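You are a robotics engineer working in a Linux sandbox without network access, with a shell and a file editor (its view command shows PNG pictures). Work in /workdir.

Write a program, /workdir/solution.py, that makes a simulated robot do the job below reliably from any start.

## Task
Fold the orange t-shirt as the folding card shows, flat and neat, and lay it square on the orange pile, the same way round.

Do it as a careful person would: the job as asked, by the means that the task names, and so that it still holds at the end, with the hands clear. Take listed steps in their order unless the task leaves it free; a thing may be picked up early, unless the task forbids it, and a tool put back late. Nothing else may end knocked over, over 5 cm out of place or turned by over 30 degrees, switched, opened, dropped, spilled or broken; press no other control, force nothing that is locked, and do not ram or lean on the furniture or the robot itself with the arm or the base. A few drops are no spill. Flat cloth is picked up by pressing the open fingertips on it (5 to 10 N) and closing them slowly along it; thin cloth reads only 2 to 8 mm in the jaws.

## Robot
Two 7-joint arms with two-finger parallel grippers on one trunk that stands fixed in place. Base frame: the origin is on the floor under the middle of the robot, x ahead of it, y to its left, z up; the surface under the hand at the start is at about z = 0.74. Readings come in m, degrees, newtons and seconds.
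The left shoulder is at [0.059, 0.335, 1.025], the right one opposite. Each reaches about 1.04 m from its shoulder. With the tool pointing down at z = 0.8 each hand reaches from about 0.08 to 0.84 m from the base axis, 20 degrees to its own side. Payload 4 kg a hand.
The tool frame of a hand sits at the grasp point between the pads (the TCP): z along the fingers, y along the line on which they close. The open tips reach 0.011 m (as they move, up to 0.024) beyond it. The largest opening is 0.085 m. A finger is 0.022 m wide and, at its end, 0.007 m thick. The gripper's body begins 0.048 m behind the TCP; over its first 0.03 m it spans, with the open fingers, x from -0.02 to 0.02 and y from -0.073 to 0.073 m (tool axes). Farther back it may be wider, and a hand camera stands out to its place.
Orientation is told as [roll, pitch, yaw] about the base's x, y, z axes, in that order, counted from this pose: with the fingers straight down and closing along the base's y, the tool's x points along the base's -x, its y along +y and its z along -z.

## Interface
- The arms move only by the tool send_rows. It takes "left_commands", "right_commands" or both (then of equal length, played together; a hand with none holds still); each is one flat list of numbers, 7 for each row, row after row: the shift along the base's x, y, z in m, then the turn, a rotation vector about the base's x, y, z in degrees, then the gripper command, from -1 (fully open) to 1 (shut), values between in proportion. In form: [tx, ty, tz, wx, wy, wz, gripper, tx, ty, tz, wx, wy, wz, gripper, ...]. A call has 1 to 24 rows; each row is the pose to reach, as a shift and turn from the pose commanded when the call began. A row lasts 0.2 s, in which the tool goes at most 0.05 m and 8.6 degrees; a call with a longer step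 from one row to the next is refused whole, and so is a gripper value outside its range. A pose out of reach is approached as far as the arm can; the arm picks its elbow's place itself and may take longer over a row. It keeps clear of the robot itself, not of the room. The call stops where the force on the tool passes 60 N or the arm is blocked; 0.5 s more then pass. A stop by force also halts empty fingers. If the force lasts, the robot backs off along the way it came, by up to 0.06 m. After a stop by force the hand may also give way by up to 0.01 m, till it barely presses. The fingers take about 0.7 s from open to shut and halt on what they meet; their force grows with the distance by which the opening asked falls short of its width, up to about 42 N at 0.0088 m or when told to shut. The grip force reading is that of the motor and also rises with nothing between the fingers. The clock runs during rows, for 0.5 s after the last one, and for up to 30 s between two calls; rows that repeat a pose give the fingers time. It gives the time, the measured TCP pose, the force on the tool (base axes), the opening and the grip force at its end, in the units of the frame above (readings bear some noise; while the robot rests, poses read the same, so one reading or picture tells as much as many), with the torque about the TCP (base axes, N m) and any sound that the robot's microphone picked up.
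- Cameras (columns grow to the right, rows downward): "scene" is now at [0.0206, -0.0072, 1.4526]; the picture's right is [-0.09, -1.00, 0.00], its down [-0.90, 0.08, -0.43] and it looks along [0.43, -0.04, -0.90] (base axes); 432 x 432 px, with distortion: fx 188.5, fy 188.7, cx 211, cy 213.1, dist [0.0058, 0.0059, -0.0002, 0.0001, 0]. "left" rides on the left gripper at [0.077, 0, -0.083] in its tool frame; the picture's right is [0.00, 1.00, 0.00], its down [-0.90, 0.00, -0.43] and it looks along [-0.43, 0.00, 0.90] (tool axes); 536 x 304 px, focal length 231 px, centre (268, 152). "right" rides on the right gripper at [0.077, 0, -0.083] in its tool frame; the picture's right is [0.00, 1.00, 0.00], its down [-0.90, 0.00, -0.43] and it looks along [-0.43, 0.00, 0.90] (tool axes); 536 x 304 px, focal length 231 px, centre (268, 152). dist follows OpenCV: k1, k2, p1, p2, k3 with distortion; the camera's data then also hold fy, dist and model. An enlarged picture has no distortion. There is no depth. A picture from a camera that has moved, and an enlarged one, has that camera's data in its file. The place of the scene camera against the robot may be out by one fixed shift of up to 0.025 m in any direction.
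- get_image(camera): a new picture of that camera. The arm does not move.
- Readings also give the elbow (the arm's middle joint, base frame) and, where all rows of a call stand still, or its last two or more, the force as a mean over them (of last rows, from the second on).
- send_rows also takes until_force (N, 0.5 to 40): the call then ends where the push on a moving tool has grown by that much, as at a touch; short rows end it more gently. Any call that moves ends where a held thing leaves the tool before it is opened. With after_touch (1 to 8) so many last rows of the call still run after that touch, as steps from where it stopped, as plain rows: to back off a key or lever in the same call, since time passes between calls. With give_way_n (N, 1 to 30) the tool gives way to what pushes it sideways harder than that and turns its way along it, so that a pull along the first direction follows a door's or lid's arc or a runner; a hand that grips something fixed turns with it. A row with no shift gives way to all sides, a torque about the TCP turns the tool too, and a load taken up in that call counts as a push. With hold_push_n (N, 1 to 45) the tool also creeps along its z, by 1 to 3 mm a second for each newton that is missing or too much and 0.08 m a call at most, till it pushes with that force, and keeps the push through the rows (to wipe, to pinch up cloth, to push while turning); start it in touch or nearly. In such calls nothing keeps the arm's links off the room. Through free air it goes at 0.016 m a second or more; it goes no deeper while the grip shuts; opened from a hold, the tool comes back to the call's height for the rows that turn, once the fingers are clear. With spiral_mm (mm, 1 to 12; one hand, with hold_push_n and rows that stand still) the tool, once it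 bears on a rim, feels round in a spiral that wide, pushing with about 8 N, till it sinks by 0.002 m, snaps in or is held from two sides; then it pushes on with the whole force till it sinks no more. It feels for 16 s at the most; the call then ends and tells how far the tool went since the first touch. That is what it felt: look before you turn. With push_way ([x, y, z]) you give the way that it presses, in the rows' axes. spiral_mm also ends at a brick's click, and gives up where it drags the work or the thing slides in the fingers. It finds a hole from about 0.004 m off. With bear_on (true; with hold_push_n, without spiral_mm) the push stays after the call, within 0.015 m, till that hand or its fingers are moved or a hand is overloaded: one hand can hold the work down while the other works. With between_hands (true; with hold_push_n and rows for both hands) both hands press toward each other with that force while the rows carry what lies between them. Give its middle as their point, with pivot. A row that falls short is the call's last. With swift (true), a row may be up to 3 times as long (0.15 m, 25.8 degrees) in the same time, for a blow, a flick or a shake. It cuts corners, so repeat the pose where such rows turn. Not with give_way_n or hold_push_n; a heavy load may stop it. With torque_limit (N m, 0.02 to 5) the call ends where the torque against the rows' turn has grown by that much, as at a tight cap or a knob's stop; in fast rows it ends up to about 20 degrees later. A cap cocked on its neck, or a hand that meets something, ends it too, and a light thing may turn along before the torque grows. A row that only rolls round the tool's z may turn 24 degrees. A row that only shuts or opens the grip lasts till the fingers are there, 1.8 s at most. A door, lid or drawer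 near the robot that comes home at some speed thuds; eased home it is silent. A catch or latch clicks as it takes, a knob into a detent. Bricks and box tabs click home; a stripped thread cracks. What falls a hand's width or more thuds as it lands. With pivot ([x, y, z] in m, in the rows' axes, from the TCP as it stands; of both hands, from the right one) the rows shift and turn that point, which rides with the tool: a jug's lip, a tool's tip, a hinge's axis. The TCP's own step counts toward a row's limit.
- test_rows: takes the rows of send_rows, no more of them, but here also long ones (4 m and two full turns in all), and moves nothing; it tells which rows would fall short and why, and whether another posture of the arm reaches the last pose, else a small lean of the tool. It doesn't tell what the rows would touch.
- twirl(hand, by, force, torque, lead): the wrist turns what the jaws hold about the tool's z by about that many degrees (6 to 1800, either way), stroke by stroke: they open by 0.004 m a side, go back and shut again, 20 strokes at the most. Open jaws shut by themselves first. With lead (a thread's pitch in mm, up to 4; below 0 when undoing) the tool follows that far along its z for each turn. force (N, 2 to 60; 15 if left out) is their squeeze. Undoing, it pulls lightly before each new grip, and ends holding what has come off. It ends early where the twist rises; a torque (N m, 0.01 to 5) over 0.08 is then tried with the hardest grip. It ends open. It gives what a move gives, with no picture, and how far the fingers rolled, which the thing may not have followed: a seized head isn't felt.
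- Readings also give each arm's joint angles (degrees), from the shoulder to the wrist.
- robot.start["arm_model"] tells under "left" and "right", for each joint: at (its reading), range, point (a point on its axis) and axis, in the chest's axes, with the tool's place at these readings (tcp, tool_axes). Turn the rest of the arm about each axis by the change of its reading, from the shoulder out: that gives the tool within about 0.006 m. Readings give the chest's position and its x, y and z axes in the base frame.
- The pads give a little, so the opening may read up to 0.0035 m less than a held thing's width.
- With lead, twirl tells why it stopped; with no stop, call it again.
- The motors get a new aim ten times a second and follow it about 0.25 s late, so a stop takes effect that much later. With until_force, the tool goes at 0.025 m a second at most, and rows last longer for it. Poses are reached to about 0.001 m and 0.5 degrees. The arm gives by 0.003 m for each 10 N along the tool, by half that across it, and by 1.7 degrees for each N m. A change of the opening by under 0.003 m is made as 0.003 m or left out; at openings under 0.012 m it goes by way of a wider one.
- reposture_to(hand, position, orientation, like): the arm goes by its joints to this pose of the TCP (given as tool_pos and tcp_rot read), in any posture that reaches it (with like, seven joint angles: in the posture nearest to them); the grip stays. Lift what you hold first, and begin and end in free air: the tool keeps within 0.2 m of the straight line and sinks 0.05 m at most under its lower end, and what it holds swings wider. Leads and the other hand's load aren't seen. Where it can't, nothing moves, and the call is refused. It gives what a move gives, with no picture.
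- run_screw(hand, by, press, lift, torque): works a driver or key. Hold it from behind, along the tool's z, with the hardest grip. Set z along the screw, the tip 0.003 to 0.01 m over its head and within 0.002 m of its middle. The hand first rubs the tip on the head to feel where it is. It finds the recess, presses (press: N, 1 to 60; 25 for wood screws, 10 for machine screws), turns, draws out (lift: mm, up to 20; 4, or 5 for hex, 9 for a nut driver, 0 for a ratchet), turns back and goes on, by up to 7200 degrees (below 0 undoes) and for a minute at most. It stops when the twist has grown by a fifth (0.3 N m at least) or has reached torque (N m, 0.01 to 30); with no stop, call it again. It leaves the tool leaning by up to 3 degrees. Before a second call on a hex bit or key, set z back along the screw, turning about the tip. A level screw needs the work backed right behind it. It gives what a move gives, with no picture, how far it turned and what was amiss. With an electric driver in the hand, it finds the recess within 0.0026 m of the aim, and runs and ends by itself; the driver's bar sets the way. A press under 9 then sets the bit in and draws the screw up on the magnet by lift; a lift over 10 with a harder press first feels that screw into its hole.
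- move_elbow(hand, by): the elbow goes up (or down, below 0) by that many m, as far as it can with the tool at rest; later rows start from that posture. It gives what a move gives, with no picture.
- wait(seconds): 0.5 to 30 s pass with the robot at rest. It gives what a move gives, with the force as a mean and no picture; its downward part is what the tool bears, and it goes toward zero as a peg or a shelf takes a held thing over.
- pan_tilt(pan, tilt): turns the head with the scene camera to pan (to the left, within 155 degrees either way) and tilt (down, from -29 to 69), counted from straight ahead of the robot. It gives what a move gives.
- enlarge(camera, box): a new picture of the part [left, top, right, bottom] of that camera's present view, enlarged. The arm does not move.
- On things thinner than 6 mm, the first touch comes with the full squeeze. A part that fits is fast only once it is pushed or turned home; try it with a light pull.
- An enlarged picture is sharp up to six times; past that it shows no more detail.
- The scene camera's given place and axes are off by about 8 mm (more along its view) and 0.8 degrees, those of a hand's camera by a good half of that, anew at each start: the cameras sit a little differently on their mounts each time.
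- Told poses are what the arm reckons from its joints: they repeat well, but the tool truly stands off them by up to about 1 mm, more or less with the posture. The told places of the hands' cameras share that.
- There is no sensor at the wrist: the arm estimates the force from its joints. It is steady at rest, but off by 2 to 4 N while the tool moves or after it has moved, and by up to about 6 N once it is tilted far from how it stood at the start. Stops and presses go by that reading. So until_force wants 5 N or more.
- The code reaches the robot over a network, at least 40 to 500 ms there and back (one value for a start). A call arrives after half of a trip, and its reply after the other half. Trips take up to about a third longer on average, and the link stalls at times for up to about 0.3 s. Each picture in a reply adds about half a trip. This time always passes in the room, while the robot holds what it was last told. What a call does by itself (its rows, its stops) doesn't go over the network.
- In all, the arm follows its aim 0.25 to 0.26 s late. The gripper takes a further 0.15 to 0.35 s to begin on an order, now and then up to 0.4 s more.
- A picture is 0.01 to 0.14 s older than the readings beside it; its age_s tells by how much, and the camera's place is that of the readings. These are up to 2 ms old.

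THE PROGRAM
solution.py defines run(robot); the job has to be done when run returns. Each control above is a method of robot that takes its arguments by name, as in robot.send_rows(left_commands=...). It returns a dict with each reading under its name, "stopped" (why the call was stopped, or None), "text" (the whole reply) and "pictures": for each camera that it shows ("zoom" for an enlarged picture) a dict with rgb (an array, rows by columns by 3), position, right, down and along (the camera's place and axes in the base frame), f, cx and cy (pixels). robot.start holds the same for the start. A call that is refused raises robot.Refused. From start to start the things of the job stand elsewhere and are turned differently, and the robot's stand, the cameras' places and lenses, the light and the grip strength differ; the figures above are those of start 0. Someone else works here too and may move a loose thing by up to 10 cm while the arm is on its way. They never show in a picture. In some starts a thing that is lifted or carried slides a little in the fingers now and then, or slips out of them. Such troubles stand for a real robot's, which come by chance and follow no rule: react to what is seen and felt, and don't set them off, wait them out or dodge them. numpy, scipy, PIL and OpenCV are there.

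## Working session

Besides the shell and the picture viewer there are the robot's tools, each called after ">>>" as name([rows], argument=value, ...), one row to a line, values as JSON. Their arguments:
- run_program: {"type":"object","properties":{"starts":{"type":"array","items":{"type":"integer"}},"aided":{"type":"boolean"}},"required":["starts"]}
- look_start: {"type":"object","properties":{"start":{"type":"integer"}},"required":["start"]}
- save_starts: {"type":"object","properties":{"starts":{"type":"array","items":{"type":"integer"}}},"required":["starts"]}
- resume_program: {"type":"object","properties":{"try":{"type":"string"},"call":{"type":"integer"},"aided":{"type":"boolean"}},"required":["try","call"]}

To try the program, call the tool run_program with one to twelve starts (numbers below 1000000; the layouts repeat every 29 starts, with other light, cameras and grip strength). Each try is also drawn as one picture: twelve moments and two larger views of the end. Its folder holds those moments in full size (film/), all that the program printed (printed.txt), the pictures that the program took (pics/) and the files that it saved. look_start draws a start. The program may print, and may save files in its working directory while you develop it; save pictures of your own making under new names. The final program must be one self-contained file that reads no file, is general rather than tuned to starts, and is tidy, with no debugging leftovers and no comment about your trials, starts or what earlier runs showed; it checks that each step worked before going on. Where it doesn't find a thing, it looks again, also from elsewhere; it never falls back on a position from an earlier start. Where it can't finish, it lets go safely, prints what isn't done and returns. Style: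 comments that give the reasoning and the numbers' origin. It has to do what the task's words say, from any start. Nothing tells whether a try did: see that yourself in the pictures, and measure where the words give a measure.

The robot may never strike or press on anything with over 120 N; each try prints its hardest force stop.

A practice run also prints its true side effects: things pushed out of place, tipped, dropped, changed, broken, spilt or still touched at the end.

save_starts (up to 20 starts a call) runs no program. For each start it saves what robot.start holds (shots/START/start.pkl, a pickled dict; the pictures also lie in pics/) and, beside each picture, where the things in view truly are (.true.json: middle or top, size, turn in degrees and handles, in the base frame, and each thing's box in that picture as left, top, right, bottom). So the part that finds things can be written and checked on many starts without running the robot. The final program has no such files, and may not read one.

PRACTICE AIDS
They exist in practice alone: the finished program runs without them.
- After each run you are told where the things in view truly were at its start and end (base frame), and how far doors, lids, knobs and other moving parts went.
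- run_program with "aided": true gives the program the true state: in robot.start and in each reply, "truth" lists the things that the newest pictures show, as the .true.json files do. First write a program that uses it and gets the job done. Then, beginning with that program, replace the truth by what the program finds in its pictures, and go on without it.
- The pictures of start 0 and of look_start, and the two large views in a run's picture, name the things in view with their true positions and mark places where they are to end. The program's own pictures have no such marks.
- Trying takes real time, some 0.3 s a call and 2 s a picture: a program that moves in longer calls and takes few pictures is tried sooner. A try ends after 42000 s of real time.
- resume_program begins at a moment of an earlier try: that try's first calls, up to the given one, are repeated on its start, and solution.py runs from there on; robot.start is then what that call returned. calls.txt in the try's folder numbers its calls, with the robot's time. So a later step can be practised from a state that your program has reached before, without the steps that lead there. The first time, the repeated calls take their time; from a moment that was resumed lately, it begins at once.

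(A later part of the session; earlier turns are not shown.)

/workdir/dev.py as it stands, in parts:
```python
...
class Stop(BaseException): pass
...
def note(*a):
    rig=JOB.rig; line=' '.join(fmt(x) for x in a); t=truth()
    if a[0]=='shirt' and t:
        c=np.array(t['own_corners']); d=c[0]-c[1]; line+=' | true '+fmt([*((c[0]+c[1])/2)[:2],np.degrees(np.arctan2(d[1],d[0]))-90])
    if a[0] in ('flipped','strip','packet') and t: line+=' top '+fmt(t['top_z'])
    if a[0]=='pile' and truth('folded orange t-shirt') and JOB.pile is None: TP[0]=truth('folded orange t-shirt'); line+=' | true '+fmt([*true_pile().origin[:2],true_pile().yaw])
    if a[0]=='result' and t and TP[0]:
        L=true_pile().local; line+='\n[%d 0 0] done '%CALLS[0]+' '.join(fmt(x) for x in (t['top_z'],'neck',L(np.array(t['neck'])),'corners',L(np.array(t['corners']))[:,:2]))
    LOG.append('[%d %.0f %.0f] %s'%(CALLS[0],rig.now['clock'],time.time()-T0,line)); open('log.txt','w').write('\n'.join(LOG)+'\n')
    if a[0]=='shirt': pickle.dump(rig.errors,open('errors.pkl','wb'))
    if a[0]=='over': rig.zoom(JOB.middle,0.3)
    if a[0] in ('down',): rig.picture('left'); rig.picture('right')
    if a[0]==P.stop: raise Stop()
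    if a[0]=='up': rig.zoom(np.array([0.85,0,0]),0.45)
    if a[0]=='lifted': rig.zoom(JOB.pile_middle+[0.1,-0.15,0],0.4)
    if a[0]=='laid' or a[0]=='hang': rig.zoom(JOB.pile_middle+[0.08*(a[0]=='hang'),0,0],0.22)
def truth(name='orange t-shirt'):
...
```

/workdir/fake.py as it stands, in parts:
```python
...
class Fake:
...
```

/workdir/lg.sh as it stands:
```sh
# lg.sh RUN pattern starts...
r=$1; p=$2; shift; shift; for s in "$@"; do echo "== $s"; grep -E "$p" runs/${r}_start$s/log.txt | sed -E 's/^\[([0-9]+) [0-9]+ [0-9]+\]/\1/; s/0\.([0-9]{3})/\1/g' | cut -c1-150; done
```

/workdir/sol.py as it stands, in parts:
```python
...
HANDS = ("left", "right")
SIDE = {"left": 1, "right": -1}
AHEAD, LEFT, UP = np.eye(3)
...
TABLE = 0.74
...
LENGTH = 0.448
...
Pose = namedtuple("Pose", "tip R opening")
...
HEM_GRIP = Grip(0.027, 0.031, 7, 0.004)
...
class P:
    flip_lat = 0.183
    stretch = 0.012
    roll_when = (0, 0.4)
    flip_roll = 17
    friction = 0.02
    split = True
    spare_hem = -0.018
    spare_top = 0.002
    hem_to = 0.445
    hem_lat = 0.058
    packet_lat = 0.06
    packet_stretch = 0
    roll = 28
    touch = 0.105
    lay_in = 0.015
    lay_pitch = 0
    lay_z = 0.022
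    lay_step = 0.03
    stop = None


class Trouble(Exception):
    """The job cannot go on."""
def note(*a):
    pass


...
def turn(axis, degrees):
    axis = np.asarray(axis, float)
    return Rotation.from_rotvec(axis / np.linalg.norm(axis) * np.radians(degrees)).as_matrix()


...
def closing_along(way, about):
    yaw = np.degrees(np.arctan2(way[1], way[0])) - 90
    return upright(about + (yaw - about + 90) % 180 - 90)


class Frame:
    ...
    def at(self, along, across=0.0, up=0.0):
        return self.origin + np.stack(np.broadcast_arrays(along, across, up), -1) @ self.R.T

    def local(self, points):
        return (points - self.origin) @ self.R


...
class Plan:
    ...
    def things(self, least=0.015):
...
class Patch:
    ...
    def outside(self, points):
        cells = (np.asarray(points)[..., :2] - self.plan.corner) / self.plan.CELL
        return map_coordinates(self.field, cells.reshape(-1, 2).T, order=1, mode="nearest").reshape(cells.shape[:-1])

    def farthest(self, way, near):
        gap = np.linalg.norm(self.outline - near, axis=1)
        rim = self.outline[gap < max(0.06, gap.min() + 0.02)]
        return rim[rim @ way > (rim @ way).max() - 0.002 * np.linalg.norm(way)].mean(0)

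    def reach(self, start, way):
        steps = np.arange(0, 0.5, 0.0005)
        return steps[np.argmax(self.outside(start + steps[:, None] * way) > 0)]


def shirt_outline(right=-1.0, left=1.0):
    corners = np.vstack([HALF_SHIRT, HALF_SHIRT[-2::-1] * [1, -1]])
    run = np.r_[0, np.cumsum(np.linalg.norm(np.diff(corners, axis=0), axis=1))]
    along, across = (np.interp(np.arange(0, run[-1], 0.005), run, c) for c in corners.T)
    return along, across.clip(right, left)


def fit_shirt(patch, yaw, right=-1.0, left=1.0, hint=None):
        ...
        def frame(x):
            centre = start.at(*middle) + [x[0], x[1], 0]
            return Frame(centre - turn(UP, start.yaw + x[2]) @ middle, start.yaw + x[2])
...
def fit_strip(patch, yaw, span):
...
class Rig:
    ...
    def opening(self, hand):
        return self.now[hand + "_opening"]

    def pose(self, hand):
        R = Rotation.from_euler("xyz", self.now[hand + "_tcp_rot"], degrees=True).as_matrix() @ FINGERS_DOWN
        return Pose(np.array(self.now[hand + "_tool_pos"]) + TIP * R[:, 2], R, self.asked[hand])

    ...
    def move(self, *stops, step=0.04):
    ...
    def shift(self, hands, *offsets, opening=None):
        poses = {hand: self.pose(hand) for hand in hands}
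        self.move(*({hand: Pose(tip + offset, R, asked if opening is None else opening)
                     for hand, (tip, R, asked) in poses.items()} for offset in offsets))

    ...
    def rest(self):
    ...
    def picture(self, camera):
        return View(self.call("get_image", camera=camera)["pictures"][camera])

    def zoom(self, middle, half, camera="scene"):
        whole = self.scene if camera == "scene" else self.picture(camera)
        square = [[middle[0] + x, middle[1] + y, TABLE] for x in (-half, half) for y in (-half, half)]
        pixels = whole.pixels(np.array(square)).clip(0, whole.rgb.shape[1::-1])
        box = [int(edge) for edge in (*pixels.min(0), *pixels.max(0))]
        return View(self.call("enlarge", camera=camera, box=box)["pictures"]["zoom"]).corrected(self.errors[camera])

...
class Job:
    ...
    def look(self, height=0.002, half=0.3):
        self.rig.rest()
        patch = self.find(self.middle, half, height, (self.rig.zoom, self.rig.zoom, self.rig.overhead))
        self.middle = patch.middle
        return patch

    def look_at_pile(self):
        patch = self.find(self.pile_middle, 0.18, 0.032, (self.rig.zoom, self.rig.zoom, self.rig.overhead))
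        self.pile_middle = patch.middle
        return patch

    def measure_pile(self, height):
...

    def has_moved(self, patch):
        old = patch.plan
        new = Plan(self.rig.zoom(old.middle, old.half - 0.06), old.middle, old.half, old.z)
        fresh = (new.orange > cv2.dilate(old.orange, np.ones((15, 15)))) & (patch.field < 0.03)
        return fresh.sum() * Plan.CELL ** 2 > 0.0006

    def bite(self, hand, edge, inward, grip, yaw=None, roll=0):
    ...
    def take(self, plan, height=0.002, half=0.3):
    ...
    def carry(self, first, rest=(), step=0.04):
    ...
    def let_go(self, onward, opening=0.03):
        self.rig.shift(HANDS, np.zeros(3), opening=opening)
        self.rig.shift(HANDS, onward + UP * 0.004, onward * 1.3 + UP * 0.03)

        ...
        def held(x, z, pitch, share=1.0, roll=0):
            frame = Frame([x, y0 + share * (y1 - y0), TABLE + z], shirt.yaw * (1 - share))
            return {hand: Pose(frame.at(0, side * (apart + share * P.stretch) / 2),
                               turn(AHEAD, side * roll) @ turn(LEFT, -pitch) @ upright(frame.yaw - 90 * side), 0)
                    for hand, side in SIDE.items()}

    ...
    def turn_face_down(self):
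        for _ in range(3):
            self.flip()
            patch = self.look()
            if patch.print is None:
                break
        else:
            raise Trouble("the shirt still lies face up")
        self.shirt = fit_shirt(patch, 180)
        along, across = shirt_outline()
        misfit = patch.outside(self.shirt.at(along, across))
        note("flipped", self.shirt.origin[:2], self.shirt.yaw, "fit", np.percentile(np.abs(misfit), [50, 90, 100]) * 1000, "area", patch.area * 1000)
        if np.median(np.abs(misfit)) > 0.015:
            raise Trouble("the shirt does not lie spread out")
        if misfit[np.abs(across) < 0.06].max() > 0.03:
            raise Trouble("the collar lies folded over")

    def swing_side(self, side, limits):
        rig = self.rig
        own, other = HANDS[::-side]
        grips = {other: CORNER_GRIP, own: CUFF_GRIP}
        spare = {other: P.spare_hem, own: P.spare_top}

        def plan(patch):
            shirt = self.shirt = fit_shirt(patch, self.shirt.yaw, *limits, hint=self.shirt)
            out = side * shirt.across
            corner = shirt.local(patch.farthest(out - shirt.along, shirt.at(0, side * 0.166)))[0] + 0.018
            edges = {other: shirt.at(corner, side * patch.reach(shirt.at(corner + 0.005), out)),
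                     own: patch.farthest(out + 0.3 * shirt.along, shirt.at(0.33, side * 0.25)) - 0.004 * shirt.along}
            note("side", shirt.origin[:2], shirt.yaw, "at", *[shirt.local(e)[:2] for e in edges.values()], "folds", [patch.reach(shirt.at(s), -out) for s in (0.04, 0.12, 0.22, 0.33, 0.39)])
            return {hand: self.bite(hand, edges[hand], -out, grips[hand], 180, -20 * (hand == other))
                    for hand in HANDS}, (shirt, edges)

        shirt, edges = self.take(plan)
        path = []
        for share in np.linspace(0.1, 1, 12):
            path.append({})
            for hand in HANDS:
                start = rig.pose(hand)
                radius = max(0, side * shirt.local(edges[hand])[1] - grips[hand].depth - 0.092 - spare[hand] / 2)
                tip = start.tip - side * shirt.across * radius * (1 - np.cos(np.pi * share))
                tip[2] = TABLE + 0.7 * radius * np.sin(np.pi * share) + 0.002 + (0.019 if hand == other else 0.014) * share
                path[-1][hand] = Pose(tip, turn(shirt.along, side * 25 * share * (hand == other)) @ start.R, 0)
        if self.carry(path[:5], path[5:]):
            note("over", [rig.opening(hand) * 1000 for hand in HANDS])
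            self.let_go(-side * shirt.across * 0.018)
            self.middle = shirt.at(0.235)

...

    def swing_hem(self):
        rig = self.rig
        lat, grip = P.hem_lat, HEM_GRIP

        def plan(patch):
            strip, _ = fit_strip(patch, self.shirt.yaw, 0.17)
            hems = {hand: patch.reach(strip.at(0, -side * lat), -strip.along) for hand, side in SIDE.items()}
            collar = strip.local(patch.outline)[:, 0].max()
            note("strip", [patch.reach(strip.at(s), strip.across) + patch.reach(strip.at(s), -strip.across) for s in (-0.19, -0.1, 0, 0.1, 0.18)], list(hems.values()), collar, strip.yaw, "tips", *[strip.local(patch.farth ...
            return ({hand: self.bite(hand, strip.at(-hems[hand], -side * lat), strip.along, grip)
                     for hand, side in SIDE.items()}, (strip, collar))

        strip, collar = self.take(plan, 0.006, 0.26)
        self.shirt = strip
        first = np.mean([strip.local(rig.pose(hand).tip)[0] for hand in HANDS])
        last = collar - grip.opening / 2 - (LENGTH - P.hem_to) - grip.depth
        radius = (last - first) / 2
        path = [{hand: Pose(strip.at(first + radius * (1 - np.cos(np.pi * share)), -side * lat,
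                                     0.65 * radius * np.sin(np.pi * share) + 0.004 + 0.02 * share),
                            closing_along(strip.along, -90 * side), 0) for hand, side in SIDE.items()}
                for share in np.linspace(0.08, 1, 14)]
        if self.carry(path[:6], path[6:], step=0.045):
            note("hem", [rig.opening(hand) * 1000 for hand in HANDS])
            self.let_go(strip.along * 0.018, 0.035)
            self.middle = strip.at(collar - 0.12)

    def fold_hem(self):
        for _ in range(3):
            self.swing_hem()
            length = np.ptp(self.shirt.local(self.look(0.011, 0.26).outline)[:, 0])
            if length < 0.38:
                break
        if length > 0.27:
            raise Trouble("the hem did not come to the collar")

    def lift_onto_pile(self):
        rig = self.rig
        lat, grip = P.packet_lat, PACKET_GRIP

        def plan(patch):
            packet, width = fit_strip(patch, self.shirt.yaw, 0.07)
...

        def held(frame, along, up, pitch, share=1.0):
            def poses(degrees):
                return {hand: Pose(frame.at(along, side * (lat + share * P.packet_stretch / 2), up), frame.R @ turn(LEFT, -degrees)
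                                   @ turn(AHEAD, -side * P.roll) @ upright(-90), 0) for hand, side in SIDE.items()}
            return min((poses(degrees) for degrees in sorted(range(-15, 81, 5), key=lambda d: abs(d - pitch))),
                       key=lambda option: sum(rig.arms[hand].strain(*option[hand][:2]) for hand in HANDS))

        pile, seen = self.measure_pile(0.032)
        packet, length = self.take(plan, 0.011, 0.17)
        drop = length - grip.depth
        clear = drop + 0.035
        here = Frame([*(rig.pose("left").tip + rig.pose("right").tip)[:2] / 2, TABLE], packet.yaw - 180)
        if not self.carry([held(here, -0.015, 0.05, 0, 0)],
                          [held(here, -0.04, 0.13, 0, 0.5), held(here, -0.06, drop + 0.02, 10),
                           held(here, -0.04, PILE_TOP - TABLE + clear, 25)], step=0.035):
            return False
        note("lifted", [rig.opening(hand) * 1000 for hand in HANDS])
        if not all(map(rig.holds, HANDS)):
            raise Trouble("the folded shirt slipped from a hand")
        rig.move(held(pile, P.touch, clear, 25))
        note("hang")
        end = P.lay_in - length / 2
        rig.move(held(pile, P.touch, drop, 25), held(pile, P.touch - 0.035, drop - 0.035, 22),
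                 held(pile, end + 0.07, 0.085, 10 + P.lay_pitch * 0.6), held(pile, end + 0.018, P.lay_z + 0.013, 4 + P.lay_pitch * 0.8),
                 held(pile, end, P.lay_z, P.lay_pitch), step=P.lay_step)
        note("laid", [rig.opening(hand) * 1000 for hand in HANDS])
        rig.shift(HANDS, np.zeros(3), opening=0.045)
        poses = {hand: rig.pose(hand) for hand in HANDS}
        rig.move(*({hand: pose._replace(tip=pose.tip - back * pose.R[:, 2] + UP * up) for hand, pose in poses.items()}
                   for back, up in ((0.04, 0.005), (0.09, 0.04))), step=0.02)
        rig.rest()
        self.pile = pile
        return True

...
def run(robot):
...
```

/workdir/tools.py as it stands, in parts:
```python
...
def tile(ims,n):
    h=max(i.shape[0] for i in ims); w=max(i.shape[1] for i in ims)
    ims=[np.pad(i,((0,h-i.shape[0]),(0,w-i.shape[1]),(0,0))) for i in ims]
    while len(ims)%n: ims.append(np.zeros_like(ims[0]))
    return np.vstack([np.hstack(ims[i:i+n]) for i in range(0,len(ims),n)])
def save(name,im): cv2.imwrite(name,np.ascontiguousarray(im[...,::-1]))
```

```bash
cd /workdir && python3 - <<'E'
s=open('sol.py').read()
def rep(a,b):
    global s
    assert s.count(a)==1,(s.count(a),a)
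    s=s.replace(a,b)
rep('''    friction = 0.02
    split = True
    spare_hem = -0.018
    spare_top = 0.002
''','''    friction = 0.15
    half_hem = 0.079
    half_top = 0.081
''')
rep("    lay_in = 0.015\n","    lay_in = 0.022\n    lay_open = 0.03\n    scoop = 25\n")
rep("    lay_z = 0.022\n","    lay_z = 0.03\n")
rep("rig.shift(HANDS, np.zeros(3), opening=0.045)","rig.shift(HANDS, np.zeros(3), opening=P.lay_open)")
rep('''def shirt_outline(''','''def sides_of(patch, frame, *alongs):
    return np.array([np.mean([side * patch.reach(frame.at(along), side * frame.across) for along in alongs])
                     for side in (-1, 1)])


def collar_middle(patch, shirt):
    tips = [patch.farthest(shirt.along + 0.15 * side * shirt.across, shirt.at(LENGTH, side * 0.054)) for side in (1, -1)]
    return shirt.local(np.mean(tips, 0))[1].clip(-0.012, 0.012)


def shirt_outline(''')
a=s.index("        self.shirt = fit_shirt(patch, 180)\n"); b=s.index("    def swing_side")
s=s[:a]+'''        along, across = shirt_outline()
        for sweeps in range(3):
            self.shirt = fit_shirt(patch, 180)
            misfit = patch.outside(self.shirt.at(along, across))
            missing = misfit[(np.abs(across) < 0.1) & (along > 0.3)].max()
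            note("flipped", self.shirt.origin[:2], self.shirt.yaw, "fit", np.percentile(np.abs(misfit), [50, 90, 100]) * 1000, "missing", missing, "body", sides_of(patch, self.shirt, 0.04, 0.12, 0.2))
            if np.median(np.abs(misfit)) > 0.015:
                raise Trouble("the shirt does not lie spread out")
            if missing < 0.02:
                return
            if sweeps < 2:
                self.open_collar(missing)
                patch = self.look()
        if missing > 0.03:
            raise Trouble("the collar lies folded over")

    def open_collar(self, missing):
        shirt = self.shirt
        crease = LENGTH - missing

        def sweep(*places):
            return ({hand: Pose(shirt.at(crease + along, -side * 0.075, up),
                                turn(shirt.across, -P.scoop) @ closing_along(shirt.along, -90 * side), 0)
                     for hand, side in SIDE.items()} for along, up in places)

        start = -max(0.09, missing + 0.035)
        self.rig.move(*sweep((start, 0.08)))
        self.rig.move(*sweep((start, 0.015), (start + 0.01, 0.007), (-0.055, 0.007), (-0.03, 0.028), (0, 0.04),
                             (0.04, 0.035), (0.09, 0.025), (0.1, 0.05)), step=0.02)

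'''+s[b:]
rep('''        spare = {other: P.spare_hem, own: P.spare_top}
''','')
rep('''            note("side", shirt.origin[:2], shirt.yaw, "at", *[shirt.local(e)[:2] for e in edges.values()], "folds", [patch.reach(shirt.at(s), -out) for s in (0.04, 0.12, 0.22, 0.33, 0.39)])
''','''            hem, top = (side * sides_of(patch, shirt, *alongs)[::side] for alongs in ((0.03, 0.07), (0.36, 0.39)))
            collar = side * collar_middle(patch, shirt)
            if limits[0] == -1:
                lines = {other: hem.mean() + P.half_hem, own: collar + P.half_top}
            else:
                lines = {other: hem[0] + 2 * P.half_hem, own: (collar + top[0] + 3 * P.half_top) / 2}
            note("side", shirt.origin[:2], shirt.yaw, "at", *[shirt.local(e)[:2] for e in edges.values()], "hem", hem, "top", top, "collar", collar, "lines", list(lines.values()))
''')
rep('''                    for hand in HANDS}, (shirt, edges)

        shirt, edges = self.take(plan)
''','''                    for hand in HANDS}, (shirt, edges, lines)

        shirt, edges, lines = self.take(plan)
        slack = {other: 0.008, own: -0.003}
''')
rep("grips[hand].depth - 0.092 - spare[hand] / 2)","grips[hand].depth - lines[hand].clip(0.06, 0.1) + slack[hand])")
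a=s.index("    def swing_hem"); b=s.index("    def fold_hem")
s=s[:a]+'''    def swing_hem(self):
        rig = self.rig
        lat, grip = P.hem_lat, HEM_GRIP

        def collar_end(patch, strip):
            collar = strip.local(patch.outline)[:, 0].max()
            return collar, sides_of(patch, strip, collar - 0.05, collar - 0.07, collar - 0.09).mean()

        def plan(patch):
            strip, _ = fit_strip(patch, self.shirt.yaw, 0.17)
            middle = sides_of(patch, strip, -0.19, -0.17).mean()
            hems = {hand: patch.reach(strip.at(0, middle - side * lat), -strip.along) for hand, side in SIDE.items()}
            note("strip", [np.ptp(sides_of(patch, strip, s)) for s in (-0.19, -0.1, 0, 0.1, 0.18)], list(hems.values()), collar_end(patch, strip), middle, strip.yaw, "collar", collar_middle(patch, Frame(strip.at(-0.225), strip.yaw)))
            return ({hand: self.bite(hand, strip.at(-hems[hand], middle - side * lat), strip.along, grip)
                     for hand, side in SIDE.items()}, (strip, collar_end(patch, strip)))

        def path(shares, collar, middle):
            last = collar - grip.opening / 2 - (LENGTH - P.hem_to) - grip.depth
            radius = (last - first) / 2
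            return [{hand: Pose(strip.at(first + radius * (1 - np.cos(np.pi * share)),
                                         aside + share * (middle - aside) - side * lat,
                                         0.65 * radius * np.sin(np.pi * share) + 0.004 + 0.02 * share),
                                closing_along(strip.along, -90 * side), 0) for hand, side in SIDE.items()}
                    for share in shares]

        strip, end = self.take(plan, 0.006, 0.26)
        self.shirt = strip
        first, aside, _ = np.mean([strip.local(rig.pose(hand).tip) for hand in HANDS], 0)
        if not self.carry(path(np.linspace(0.08, 0.43, 6), *end), step=0.045):
            return
        near = strip.at(end[0] - 0.1)
        for patch in Plan(rig.zoom(near, 0.16), near, 0.2, TABLE + 0.006).things()[:1]:
            now = np.array(collar_end(patch, strip))
            note("half", now - end)
            if np.abs(now - end - [-grip.opening / 2, 0]).max() < 0.03:
                end = now + [grip.opening / 2, 0]
        rig.move(*path(np.linspace(0.5, 1, 8), *end), step=0.045)
        note("hem", [rig.opening(hand) * 1000 for hand in HANDS])
        self.let_go(strip.along * 0.018, 0.035)
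        self.middle = strip.at(end[0] - 0.12)

'''+s[b:]
rep('''        pile, seen = self.measure_pile(0.032)
        packet, length = self.take(plan, 0.011, 0.17)
''','''        pile, _ = self.measure_pile(0.032)
        rig.rest()
        seen = self.look_at_pile()
        packet, length = self.take(plan, 0.011, 0.17)
''')
rep('''        rig.move(held(pile, P.touch, clear, 25))
''','''        pile = self.follow_pile(pile, seen)
        rig.move(held(pile, P.touch, clear, 25))
''')
rep('''    def has_moved(''','''    def follow_pile(self, pile, seen):
        plan = Plan(self.rig.zoom(seen.middle, 0.24), seen.middle, 0.3, seen.plan.z)
        for patch in plan.things():
            if patch.print is not None and seen.print is not None and abs(patch.area / seen.area - 1) < 0.15:
                note("follow", patch.print - seen.print, patch.area / seen.area)
                if np.linalg.norm(patch.print - seen.print) > 0.008:
                    before, after = (fit_strip(thing, pile.yaw, 0.06)[0].yaw for thing in (seen, patch))
                    self.pile_middle = patch.middle
                    return Frame(patch.print + turn(UP, after - before) @ (pile.origin - seen.print), pile.yaw + after - before)
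        return pile

    def has_moved(''')
open('sol.py','w').write(s)
d=open('dev.py').read()
d=d.replace("    if a[0]=='over': rig.zoom(JOB.middle,0.3)\n","").replace("    if a[0] in ('down',): rig.picture('left'); rig.picture('right')\n","").replace("    if a[0]=='lifted': rig.zoom(JOB.pile_middle+[0.1,-0.15,0],0.4)\n","")
d=d.replace("    if a[0]=='laid' or a[0]=='hang':","    if a[0]=='laid': rig.picture('left'); rig.picture('right')\n    if a[0]=='hang':")
open('dev.py','w').write(d)
E
cat > var.py <<'E'
VARIANTS={0:dict(flip_lat=0.198,friction=0.02),8:dict(flip_lat=0.192,friction=0.02,scoop=0),
 18:dict(friction=0.25,lay_open=0.022),1:dict(lay_open=0.022,lay_z=0.026),22:dict(friction=0.25),3:dict(lay_pitch=20,lay_z=0.026),
 5:dict(friction=0.08,packet_stretch=0.006),13:dict(friction=0.08,half_hem=0.075),16:dict(friction=0.25,stretch=0.006,lay_pitch=20),
 21:dict(stretch=0.006,packet_lat=0.066),6:dict(flip_roll=10,hem_lat=0.052),17:dict()}
E
cat sol.py dev.py var.py > solution.py; python3 fake.py 0 22 | cut -c1-200; cut -c1-170 log.txt
```

```text
The shirt is folded and lies on its pile.
0 miny -0.394 gap 0.116 j7 149 t 127 pinches 5 cam 0.151 (5, 3) 
The shirt is folded and lies on its pile.
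22 miny -0.402 gap 0.116 j7 153 t 132 pinches 6 cam 0.135 (6, 3) 
[11 7 1] calibration 1.0 1.9
[13 7 1] shirt 0.315 -0.105 3.6 | true 0.313 -0.105 3.1
[17 12 1] pinch 4.0 4.0
[19 17 1] up 4.0 4.0
[21 22 1] down 4.0 4.0
[25 27 2] flipped 0.737 -0.151 180.4 fit 0.888 1.6 2.6 missing 0.001 body -0.167 0.167 top 0.749
[26 27 2] side 0.737 -0.151 180.3 at 0.018 -0.166 0.333 -0.255 hem -0.166 0.166 top -0.201 0.199 collar -0.001 lines 0.079 0.080
[30 33 2] pinch 4.0 4.0
[32 37 2] over 4.0 4.0
[44 52 2] pinch 4.0 4.0
[49 59 3] side 0.737 -0.013 180.4 at 0.020 0.167 0.334 0.255 hem -0.091 0.167 top -0.091 0.202 collar 0.000 lines 0.067 0.076
[53 66 3] pinch 4.0 4.0
[55 70 3] over 4.0 4.0
[61 78 3] strip 0.180 0.180 0.179 0.180 0.180 0.218 0.217 0.228 -0.000 -0.000 180.4 collar -0.000 top 0.749
[65 84 3] pinch 4.0 4.0
[67 86 4] half 0.000 -0.000
[68 89 4] hem 4.0 4.0
[77 102 4] pile 0.451 0.250 2.0 0.195 0.235 | true 0.451 0.250 2.0
[80 104 4] packet 0.178 0.225 0.107 0.107 180.5 top 0.749
[84 111 4] pinch 4.0 4.0
[86 115 4] lifted 4.0 4.0
[87 115 4] follow 0.000 0.000 0.000 0.994
[88 117 4] hang
[90 120 4] laid 4.0 4.0
[98 130 5] pile 0.451 0.250 2.1 0.186 0.226
[98 130 5] result -0.113 -0.093 0.113 0.093 print -0.030 -0.000 0.085
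[98 0 0] done 0.749 neck 0.284 -0.340 -0.040 corners -0.153 -0.183 -0.147 -0.516 0.200 -0.594 0.190 -0.090
```

```bash
cd /workdir && sed -i 's/slack = {other: 0.008, own: -0.003}/slack = {other: 0.004, own: -0.007}/' sol.py && cat sol.py dev.py var.py > solution.py && cat > t1.py <<'E'
import fake,solution as S,importlib
for n in (0,3,22,20):
    importlib.reload(S); f=fake.Fake(n,S); o=S.Job.turn_face_down
    def t(self): o(self); self.open_collar(0.09); self.rig.rest(); raise S.Stop()
    S.Job.turn_face_down=t; S.run(f); print(n,f.miny,f.gap,f.cg,f.j7,f.bad)
E
python3 t1.py
```

```text
0 -0.3351887595469646 0.1499901738896162 0.22704450723918204 148.9143319715346 []
3 -0.3353481631275424 0.14999421559726572 0.22704787564736 165.82479120892685 []
22 -0.3914857379662675 0.15000970838667424 0.22706336243984593 153.12137172748623 []
20 -0.33544293215221954 0.15002073705395041 0.2270733038546727 164.85846651618124 []
```

>>> run_program(starts=[58,66,76,59,80,61,63,71,74,79,64,75], aided=true)

```text
start 58: the program ran to its end; ended at 82 s after 36 calls; force stops 0; side effects: none; picture: runs/014_start58/film.png
truly, at the start (base frame, m): orange t-shirt middle [0.521, 0.037, 0.742], its own corners (two of the hem, then the upper outer ends) [[0.282, 0.193, 0.742], [0.298, -0.14, 0.742], [0.648, -0.209, 0.743], [0.623, 0.294, 0.742]], the middle of its top edge [0.724, 0.047, 0.742], 100% lying open; folded orange t-shirt middle [0.463, 0.46, 0.771], turned -121.0 degrees; folded orange t-shirt middle [0.471, 0.463, 0.75], turned -123.0 degrees
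truly, at the end (base frame, m): orange t-shirt middle [0.441, 0.008, 0.744], its own corners (two of the hem, then the upper outer ends) [[0.635, 0.199, 0.745], [0.676, -0.124, 0.752], [0.366, -0.246, 0.747], [0.314, 0.237, 0.746]], the middle of its top edge [0.32, -0.008, 0.766], 90% lying open; folded orange t-shirt middle [0.463, 0.46, 0.771], turned -121.0 degrees; folded orange t-shirt middle [0.471, 0.463, 0.75], turned -123.0 degrees; folding card middle [0.845, 0.199, 0.873], turned -87.0 degrees
Not done: turn the shirt face down, fold sides and sleeves in, fold the hem to the collar, turn it over onto the pile (the collar lies folded over).

start 66: the program ran to its end; ended at 173 s after 91 calls; force stops 0; side effects: none; picture: runs/014_start66/film.png
truly, at the start (base frame, m): orange t-shirt middle [0.523, -0.084, 0.742], its own corners (two of the hem, then the upper outer ends) [[0.282, 0.068, 0.742], [0.302, -0.264, 0.742], [0.653, -0.329, 0.743], [0.623, 0.174, 0.743]], the middle of its top edge [0.726, -0.072, 0.742], 100% lying open; folded orange t-shirt middle [0.495, 0.34, 0.771], turned -81.0 degrees; folded orange t-shirt middle [0.506, 0.351, 0.75], turned -84.0 degrees; folding card middle [0.847, 0.048, 0.873], turned -93.0 degrees
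truly, at the end (base frame, m): orange t-shirt middle [0.486, 0.346, 0.795], its own corners (two of the hem, then the upper outer ends) [[0.535, 0.403, 0.798], [0.573, 0.291, 0.786], [0.552, 0.37, 0.787], [0.549, 0.326, 0.804]], the middle of its top edge [0.594, 0.379, 0.783], 30% lying open; folded orange t-shirt middle [0.495, 0.34, 0.771], turned -81.0 degrees; folded orange t-shirt middle [0.506, 0.351, 0.75], turned -84.0 degrees
The shirt is folded and lies on its pile.

start 76: the program ran to its end; ended at 184 s after 93 calls; force stops 0; side effects: none; picture: runs/014_start76/film.png
truly, at the start (base frame, m): orange t-shirt middle [0.479, -0.015, 0.742], its own corners (two of the hem, then the upper outer ends) [[0.24, 0.141, 0.742], [0.255, -0.191, 0.742], [0.605, -0.262, 0.743], [0.582, 0.242, 0.743]], the middle of its top edge [0.682, -0.006, 0.742], 100% lying open; folded orange t-shirt middle [0.461, 0.437, 0.771], turned -79.0 degrees; folding card middle [0.78, 0.261, 0.873], turned -90.0 degrees; folded orange t-shirt middle [0.472, 0.449, 0.75], turned -82.0 degrees
truly, at the end (base frame, m): orange t-shirt middle [0.448, 0.44, 0.796], its own corners (two of the hem, then the upper outer ends) [[0.526, 0.516, 0.783], [0.54, 0.417, 0.792], [0.484, 0.459, 0.786], [0.488, 0.46, 0.81]], the middle of its top edge [0.546, 0.465, 0.783], 27% lying open; folded orange t-shirt middle [0.461, 0.437, 0.771], turned -79.0 degrees; folded orange t-shirt middle [0.472, 0.449, 0.75], turned -82.0 degrees; folding card middle [0.783, 0.261, 0.873], turned -89.0 degrees
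The shirt is folded and lies on its pile.

start 59: the program ran to its end; ended at 187 s after 92 calls; force stops 0; side effects: none; picture: runs/014_start59/film.png
truly, at the start (base frame, m): orange t-shirt middle [0.46, -0.145, 0.742], its own corners (two of the hem, then the upper outer ends) [[0.211, -0.007, 0.742], [0.25, -0.338, 0.742], [0.603, -0.382, 0.743], [0.545, 0.119, 0.743]], the middle of its top edge [0.662, -0.122, 0.742], 100% lying open; folding card middle [0.793, 0.041, 0.873], turned -90.0 degrees; folded orange t-shirt middle [0.51, 0.36, 0.771], turned -90.0 degrees; folded orange t-shirt middle [0.52, 0.363, 0.75], turned -92.0 degrees
truly, at the end (base frame, m): orange t-shirt middle [0.494, 0.367, 0.798], its own corners (two of the hem, then the upper outer ends) [[0.59, 0.411, 0.793], [0.573, 0.321, 0.792], [0.526, 0.418, 0.797], [0.539, 0.362, 0.806]], the middle of its top edge [0.597, 0.369, 0.783], 26% lying open; folded orange t-shirt middle [0.509, 0.36, 0.771], turned -90.0 degrees; folded orange t-shirt middle [0.52, 0.363, 0.75], turned -92.0 degrees; folding card middle [0.793, 0.041, 0.873], turned -90.0 degrees
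The shirt is folded and lies on its pile.

start 80: the program ran to its end; ended at 208 s after 100 calls; force stops 0; side effects: none; picture: runs/014_start80/film.png
truly, at the start (base frame, m): orange t-shirt middle [0.544, -0.092, 0.742], its own corners (two of the hem, then the upper outer ends) [[0.304, 0.062, 0.742], [0.322, -0.271, 0.742], [0.672, -0.337, 0.742], [0.645, 0.167, 0.743]], the middle of its top edge [0.747, -0.08, 0.742], 100% lying open; folded orange t-shirt middle [0.451, 0.25, 0.771], turned -88.0 degrees; folded orange t-shirt middle [0.461, 0.255, 0.75], turned -90.0 degrees
truly, at the end (base frame, m): orange t-shirt middle [0.433, 0.253, 0.796], its own corners (two of the hem, then the upper outer ends) [[0.518, 0.326, 0.786], [0.513, 0.188, 0.792], [0.47, 0.285, 0.795], [0.47, 0.241, 0.795]], the middle of its top edge [0.543, 0.257, 0.783], 28% lying open; folded orange t-shirt middle [0.451, 0.25, 0.771], turned -88.0 degrees; folded orange t-shirt middle [0.461, 0.255, 0.75], turned -90.0 degrees
The shirt is folded and lies on its pile.

start 61: the program ran to its end; ended at 207 s after 92 calls; force stops 0; side effects: none; picture: runs/014_start61/film.png
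truly, at the start (base frame, m): orange t-shirt middle [0.45, -0.003, 0.742], its own corners (two of the hem, then the upper outer ends) [[0.216, 0.16, 0.742], [0.222, -0.173, 0.742], [0.569, -0.253, 0.743], [0.56, 0.252, 0.743]], the middle of its top edge [0.653, 0.001, 0.742], 100% lying open; folded orange t-shirt middle [0.368, 0.358, 0.771], turned -98.0 degrees; folded orange t-shirt middle [0.378, 0.354, 0.75], turned -100.0 degrees; folding card middle [0.792, 0.228, 0.873], turned -86.0 degrees
truly, at the end (base frame, m): orange t-shirt middle [0.358, 0.359, 0.797], its own corners (two of the hem, then the upper outer ends) [[0.444, 0.377, 0.792], [0.437, 0.31, 0.786], [0.395, 0.374, 0.79], [0.38, 0.323, 0.795]], the middle of its top edge [0.462, 0.346, 0.783], 26% lying open; folded orange t-shirt middle [0.368, 0.358, 0.771], turned -98.0 degrees; folded orange t-shirt middle [0.378, 0.354, 0.75], turned -100.0 degrees; folding card middle [0.792, 0.228, 0.873], turned -86.0 degrees
The shirt is folded and lies on its pile.

start 63: the program ran to its end; ended at 189 s after 92 calls; force stops 0; side effects: none; picture: runs/014_start63/film.png
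truly, at the start (base frame, m): orange t-shirt middle [0.476, -0.013, 0.742], its own corners (two of the hem, then the upper outer ends) [[0.235, 0.14, 0.742], [0.255, -0.192, 0.742], [0.605, -0.258, 0.743], [0.576, 0.246, 0.743]], the middle of its top edge [0.679, -0.001, 0.742], 100% lying open; folded orange t-shirt middle [0.432, 0.456, 0.771], turned -100.0 degrees; folding card middle [0.811, 0.218, 0.873], turned -90.0 degrees; folded orange t-shirt middle [0.442, 0.454, 0.75], turned -103.0 degrees
truly, at the end (base frame, m): orange t-shirt middle [0.424, 0.468, 0.796], its own corners (two of the hem, then the upper outer ends) [[0.506, 0.502, 0.786], [0.492, 0.416, 0.786], [0.484, 0.493, 0.794], [0.454, 0.433, 0.799]], the middle of its top edge [0.54, 0.474, 0.783], 28% lying open; folded orange t-shirt middle [0.432, 0.456, 0.771], turned -100.0 degrees; folded orange t-shirt middle [0.442, 0.454, 0.75], turned -103.0 degrees; folding card middle [0.811, 0.218, 0.873], turned -90.0 degrees
The shirt is folded and lies on its pile.

start 71: the program ran to its end; ended at 178 s after 92 calls; force stops 0; side effects: none; picture: runs/014_start71/film.png
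truly, at the start (base frame, m): orange t-shirt middle [0.548, 0.078, 0.742], its own corners (two of the hem, then the upper outer ends) [[0.306, 0.229, 0.742], [0.328, -0.104, 0.742], [0.679, -0.167, 0.743], [0.646, 0.337, 0.743]], the middle of its top edge [0.751, 0.091, 0.742], 100% lying open; folded orange t-shirt middle [0.553, 0.465, 0.771], turned -68.0 degrees; folded orange t-shirt middle [0.561, 0.473, 0.75], turned -71.0 degrees; folding card middle [0.908, 0.231, 0.873], turned -89.0 degrees
truly, at the end (base frame, m): orange t-shirt middle [0.546, 0.465, 0.795], its own corners (two of the hem, then the upper outer ends) [[0.602, 0.582, 0.792], [0.645, 0.453, 0.788], [0.585, 0.493, 0.788], [0.606, 0.456, 0.8]], the middle of its top edge [0.644, 0.513, 0.783], 29% lying open; folded orange t-shirt middle [0.553, 0.465, 0.771], turned -68.0 degrees; folded orange t-shirt middle [0.561, 0.473, 0.75], turned -71.0 degrees; folding card middle [0.908, 0.231, 0.873], turned -89.0 degrees
The shirt is folded and lies on its pile.

start 74: the program ran to its end; ended at 207 s after 92 calls; force stops 0; side effects: none; picture: runs/014_start74/film.png
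truly, at the start (base frame, m): orange t-shirt middle [0.507, 0.052, 0.742], its own corners (two of the hem, then the upper outer ends) [[0.27, 0.211, 0.742], [0.281, -0.121, 0.742], [0.63, -0.196, 0.743], [0.614, 0.308, 0.743]], the middle of its top edge [0.71, 0.059, 0.742], 100% lying open; folding card middle [0.845, 0.225, 0.873], turned -92.0 degrees; folded orange t-shirt middle [0.529, 0.531, 0.771], turned -75.0 degrees; folded orange t-shirt middle [0.539, 0.543, 0.75], turned -77.0 degrees
truly, at the end (base frame, m): orange t-shirt middle [0.528, 0.533, 0.796], its own corners (two of the hem, then the upper outer ends) [[0.608, 0.6, 0.789], [0.634, 0.507, 0.791], [0.569, 0.564, 0.797], [0.585, 0.534, 0.792]], the middle of its top edge [0.628, 0.564, 0.788], 28% lying open; folded orange t-shirt middle [0.529, 0.531, 0.771], turned -75.0 degrees; folded orange t-shirt middle [0.539, 0.543, 0.75], turned -77.0 degrees; folding card middle [0.845, 0.225, 0.873], turned -92.0 degrees
The shirt is folded and lies on its pile.

start 79: the program ran to its end; ended at 86 s after 37 calls; force stops 0; side effects: none; picture: runs/014_start79/film.png
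truly, at the start (base frame, m): orange t-shirt middle [0.513, 0.041, 0.742], its own corners (two of the hem, then the upper outer ends) [[0.275, 0.198, 0.742], [0.289, -0.135, 0.742], [0.639, -0.206, 0.743], [0.615, 0.298, 0.742]], the middle of its top edge [0.716, 0.05, 0.742], 100% lying open; folded orange t-shirt middle [0.495, 0.409, 0.771], turned -97.0 degrees; folded orange t-shirt middle [0.505, 0.406, 0.75], turned -99.0 degrees; folding card middle [0.853, 0.253, 0.873], turned -89.0 degrees
truly, at the end (base frame, m): orange t-shirt middle [0.478, -0.005, 0.744], its own corners (two of the hem, then the upper outer ends) [[0.703, 0.162, 0.742], [0.706, -0.165, 0.742], [0.362, -0.215, 0.741], [0.361, 0.235, 0.748]], the middle of its top edge [0.341, -0.008, 0.768], 93% lying open; folded orange t-shirt middle [0.495, 0.409, 0.771], turned -97.0 degrees; folded orange t-shirt middle [0.505, 0.406, 0.75], turned -99.0 degrees; folding card middle [0.853, 0.253, 0.873], turned -89.0 degrees
Not done: turn the shirt face down, fold sides and sleeves in, fold the hem to the collar, turn it over onto the pile (the collar lies folded over).

start 64: the program ran to its end; ended at 218 s after 101 calls; force stops 0; side effects: none; picture: runs/014_start64/film.png
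truly, at the start (base frame, m): orange t-shirt middle [0.439, 0.003, 0.742], its own corners (two of the hem, then the upper outer ends) [[0.199, 0.157, 0.742], [0.217, -0.176, 0.742], [0.567, -0.243, 0.743], [0.54, 0.26, 0.743]], the middle of its top edge [0.642, 0.013, 0.742], 100% lying open; folding card middle [0.808, 0.194, 0.873], turned -90.0 degrees; folded orange t-shirt middle [0.386, 0.521, 0.771], turned -92.0 degrees; folded orange t-shirt middle [0.396, 0.522, 0.75], turned -95.0 degrees
truly, at the end (base frame, m): orange t-shirt middle [0.371, 0.524, 0.797], its own corners (two of the hem, then the upper outer ends) [[0.459, 0.553, 0.79], [0.459, 0.489, 0.795], [0.392, 0.572, 0.798], [0.4, 0.467, 0.801]], the middle of its top edge [0.48, 0.52, 0.783], 25% lying open; folded orange t-shirt middle [0.386, 0.521, 0.771], turned -92.0 degrees; folded orange t-shirt middle [0.396, 0.522, 0.75], turned -95.0 degrees; folding card middle [0.808, 0.194, 0.873], turned -90.0 degrees
The shirt is folded and lies on its pile.

start 75: the program ran to its end; ended at 226 s after 99 calls; force stops 0; side effects: none; picture: runs/014_start75/film.png
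truly, at the start (base frame, m): orange t-shirt middle [0.497, -0.038, 0.742], its own corners (two of the hem, then the upper outer ends) [[0.258, 0.116, 0.742], [0.274, -0.216, 0.742], [0.624, -0.285, 0.743], [0.599, 0.219, 0.743]], the middle of its top edge [0.7, -0.029, 0.742], 100% lying open; folded orange t-shirt middle [0.576, 0.392, 0.771], turned -96.0 degrees; folded orange t-shirt middle [0.586, 0.389, 0.75], turned -99.0 degrees; folding card middle [0.854, 0.214, 0.873], turned -88.0 degrees
truly, at the end (base frame, m): orange t-shirt middle [0.564, 0.395, 0.795], its own corners (two of the hem, then the upper outer ends) [[0.67, 0.443, 0.789], [0.631, 0.353, 0.793], [0.625, 0.419, 0.795], [0.6, 0.352, 0.802]], the middle of its top edge [0.675, 0.395, 0.783], 29% lying open; folded orange t-shirt middle [0.576, 0.392, 0.771], turned -96.0 degrees; folded orange t-shirt middle [0.586, 0.389, 0.75], turned -99.0 degrees; folding card middle [0.854, 0.214, 0.873], turned -88.0 degrees
The shirt is folded and lies on its pile.
```

```bash
cd /workdir; bash lg.sh 014 'flipped|strip|half|packet|done|LOST|MOVED|TROUBLE' 58 66 76 59 80 61 63 71 74 79 64 75; python3 pick.py 014 58,79,64,75 flipped:0:zoom:-1,flipped:1:zoom:-1,flipped:2:zoom:-1 3 0.8 v/b1.png;  python3 pick.py 014 66,76,59,80,61,63,71,74 flipped:0:zoom:-1 2 0.8 v/b2.png; python3 -c "
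from tools import *
save('v/b.png',tile([cv2.imread('v/b1.png')[...,::-1],cv2.imread('v/b2.png')[...,::-1]],2)[:,:1740])"; python3 fin.py 014 66,76,59,80,61,63,71,74,64,75 5 -2
```

```text
== 58
27 flipped 719 006 179.7 fit 4.5 62.3 81.6 missing 082 body -162 164 top 791
31 flipped 687 024 184.7 fit 5.3 52.1 85.9 missing 086 body -163 164 top 780
35 flipped 661 037 187.7 fit 6.4 52.5 86.5 missing 086 body -161 164 top 780
35 TROUBLE the collar lies folded over
== 66
27 flipped 721 -060 179.8 fit 4.6 8.9 28.9 missing 015 body -164 164 top 764
52 strip 167 172 175 174 169 216 216 220 -001 -001 182.5 collar -005 top 774
58 half -012 002
71 packet 179 220 104 110 182.4 top 778
89 done 818 neck 104 023 001 corners -110 089 -102 -080 088 -098 086 111
== 76
27 flipped 674 -003 181.8 fit 5.1 22.9 40.4 missing 012 body -162 163 top 762
53 strip 163 167 168 167 159 221 215 228 001 002 184.4 collar -001 top 787
59 half -014 -001
72 packet 169 221 107 107 183.7 top 779
91 done 821 neck 089 011 001 corners -110 085 -107 -082 094 -077 087 099
== 59
26 flipped 661 -038 179.7 fit 6.6 21.4 32.3 missing 010 body -166 149 top 766
51 strip 163 169 173 170 163 221 212 226 -001 -001 181.4 collar -005 top 774
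57 half -010 -004
70 packet 174 223 106 109 177.9 top 779
90 done 819 neck 087 009 001 corners -109 -078 086 -080 093 096 -109 090
== 80
26 flipped 745 -136 182.6 fit 4.6 18.0 34.3 missing 009 body -165 162 top 765
61 strip 162 170 173 172 169 220 220 227 000 -000 184.3 collar -011 top 769
67 half -012 003
80 packet 181 226 105 110 184.2 top 780
98 done 820 neck 092 004 001 corners -111 088 -114 -081 086 -085 095 093
== 61
27 flipped 651 -045 182.7 fit 4.4 12.3 32.9 missing 007 body -164 161 top 766
51 strip 165 169 172 173 168 226 224 222 -001 -001 183.1 collar -005 top 773
57 half -012 001
70 packet 174 220 110 114 183.1 top 776
90 done 817 neck 095 001 001 corners -099 -084 095 -087 099 083 -100 080
== 63
27 flipped 681 -008 177.8 fit 5.3 10.9 34.3 missing 009 body -162 163 top 765
52 strip 159 169 170 172 169 223 219 225 -000 -001 179.3 collar -010 top 772
58 half -010 003
71 packet 172 223 106 108 179.6 top 781
90 done 820 neck 103 036 001 corners -100 -079 103 -073 089 113 -112 082
== 71
27 flipped 754 -006 176.8 fit 6.3 15.5 35.8 missing 017 body -162 164 top 763
52 strip 158 163 170 170 164 222 224 224 -001 -000 180.6 collar -006 top 772
58 half -013 003
71 packet 176 228 105 107 180.6 top 777
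90 done 818 neck 102 010 001 corners -109 082 -107 -087 089 -097 095 100
== 74
27 flipped 709 -003 180.5 fit 4.6 15.6 34.6 missing 007 body -164 161 top 764
52 strip 159 163 167 167 169 227 220 224 000 001 182.0 collar -008 top 787
58 half -015 -002
70 packet 170 223 109 106 181.7 top 778
90 done 822 neck 104 006 006 corners -098 082 -098 -079 097 -094 088 113
== 79
27 flipped 710 002 180.6 fit 9.2 60.6 80.9 missing 081 body -158 165 top 790
31 flipped 710 002 180.7 fit 9.0 37.4 68.9 missing 069 body -158 166 top 779
36 flipped 710 002 180.5 fit 9.0 36.0 66.2 missing 066 body -157 166 top 777
36 TROUBLE the collar lies folded over
== 64
27 flipped 639 -003 181.3 fit 5.0 16.3 41.5 missing 011 body -166 155 top 774
51 strip 161 163 163 161 159 222 223 224 -000 -000 181.7 collar -002 top 782
61 strip 161 163 163 161 159 222 223 224 -000 -000 181.7 collar -002 top 782
67 half -011 002
79 packet 165 224 109 118 181.3 top 779
99 done 819 neck 094 002 001 corners -113 -074 091 -083 097 083 -110 083
== 75
27 flipped 691 -010 180.8 fit 6.2 18.6 29.9 missing 021 body -153 164 top 762
31 flipped 691 -011 180.7 fit 6.3 18.7 30.2 missing 021 body -153 165 top 762
35 flipped 691 -010 180.9 fit 6.5 19.0 29.9 missing 021 body -153 165 top 762
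60 strip 159 172 177 180 175 228 224 221 -001 000 182.5 collar -007 top 769
66 half -011 003
78 packet 181 224 107 107 182.5 top 777
97 done 816 neck 098 013 001 corners -114 -085 092 -096 094 102 -108 087
```

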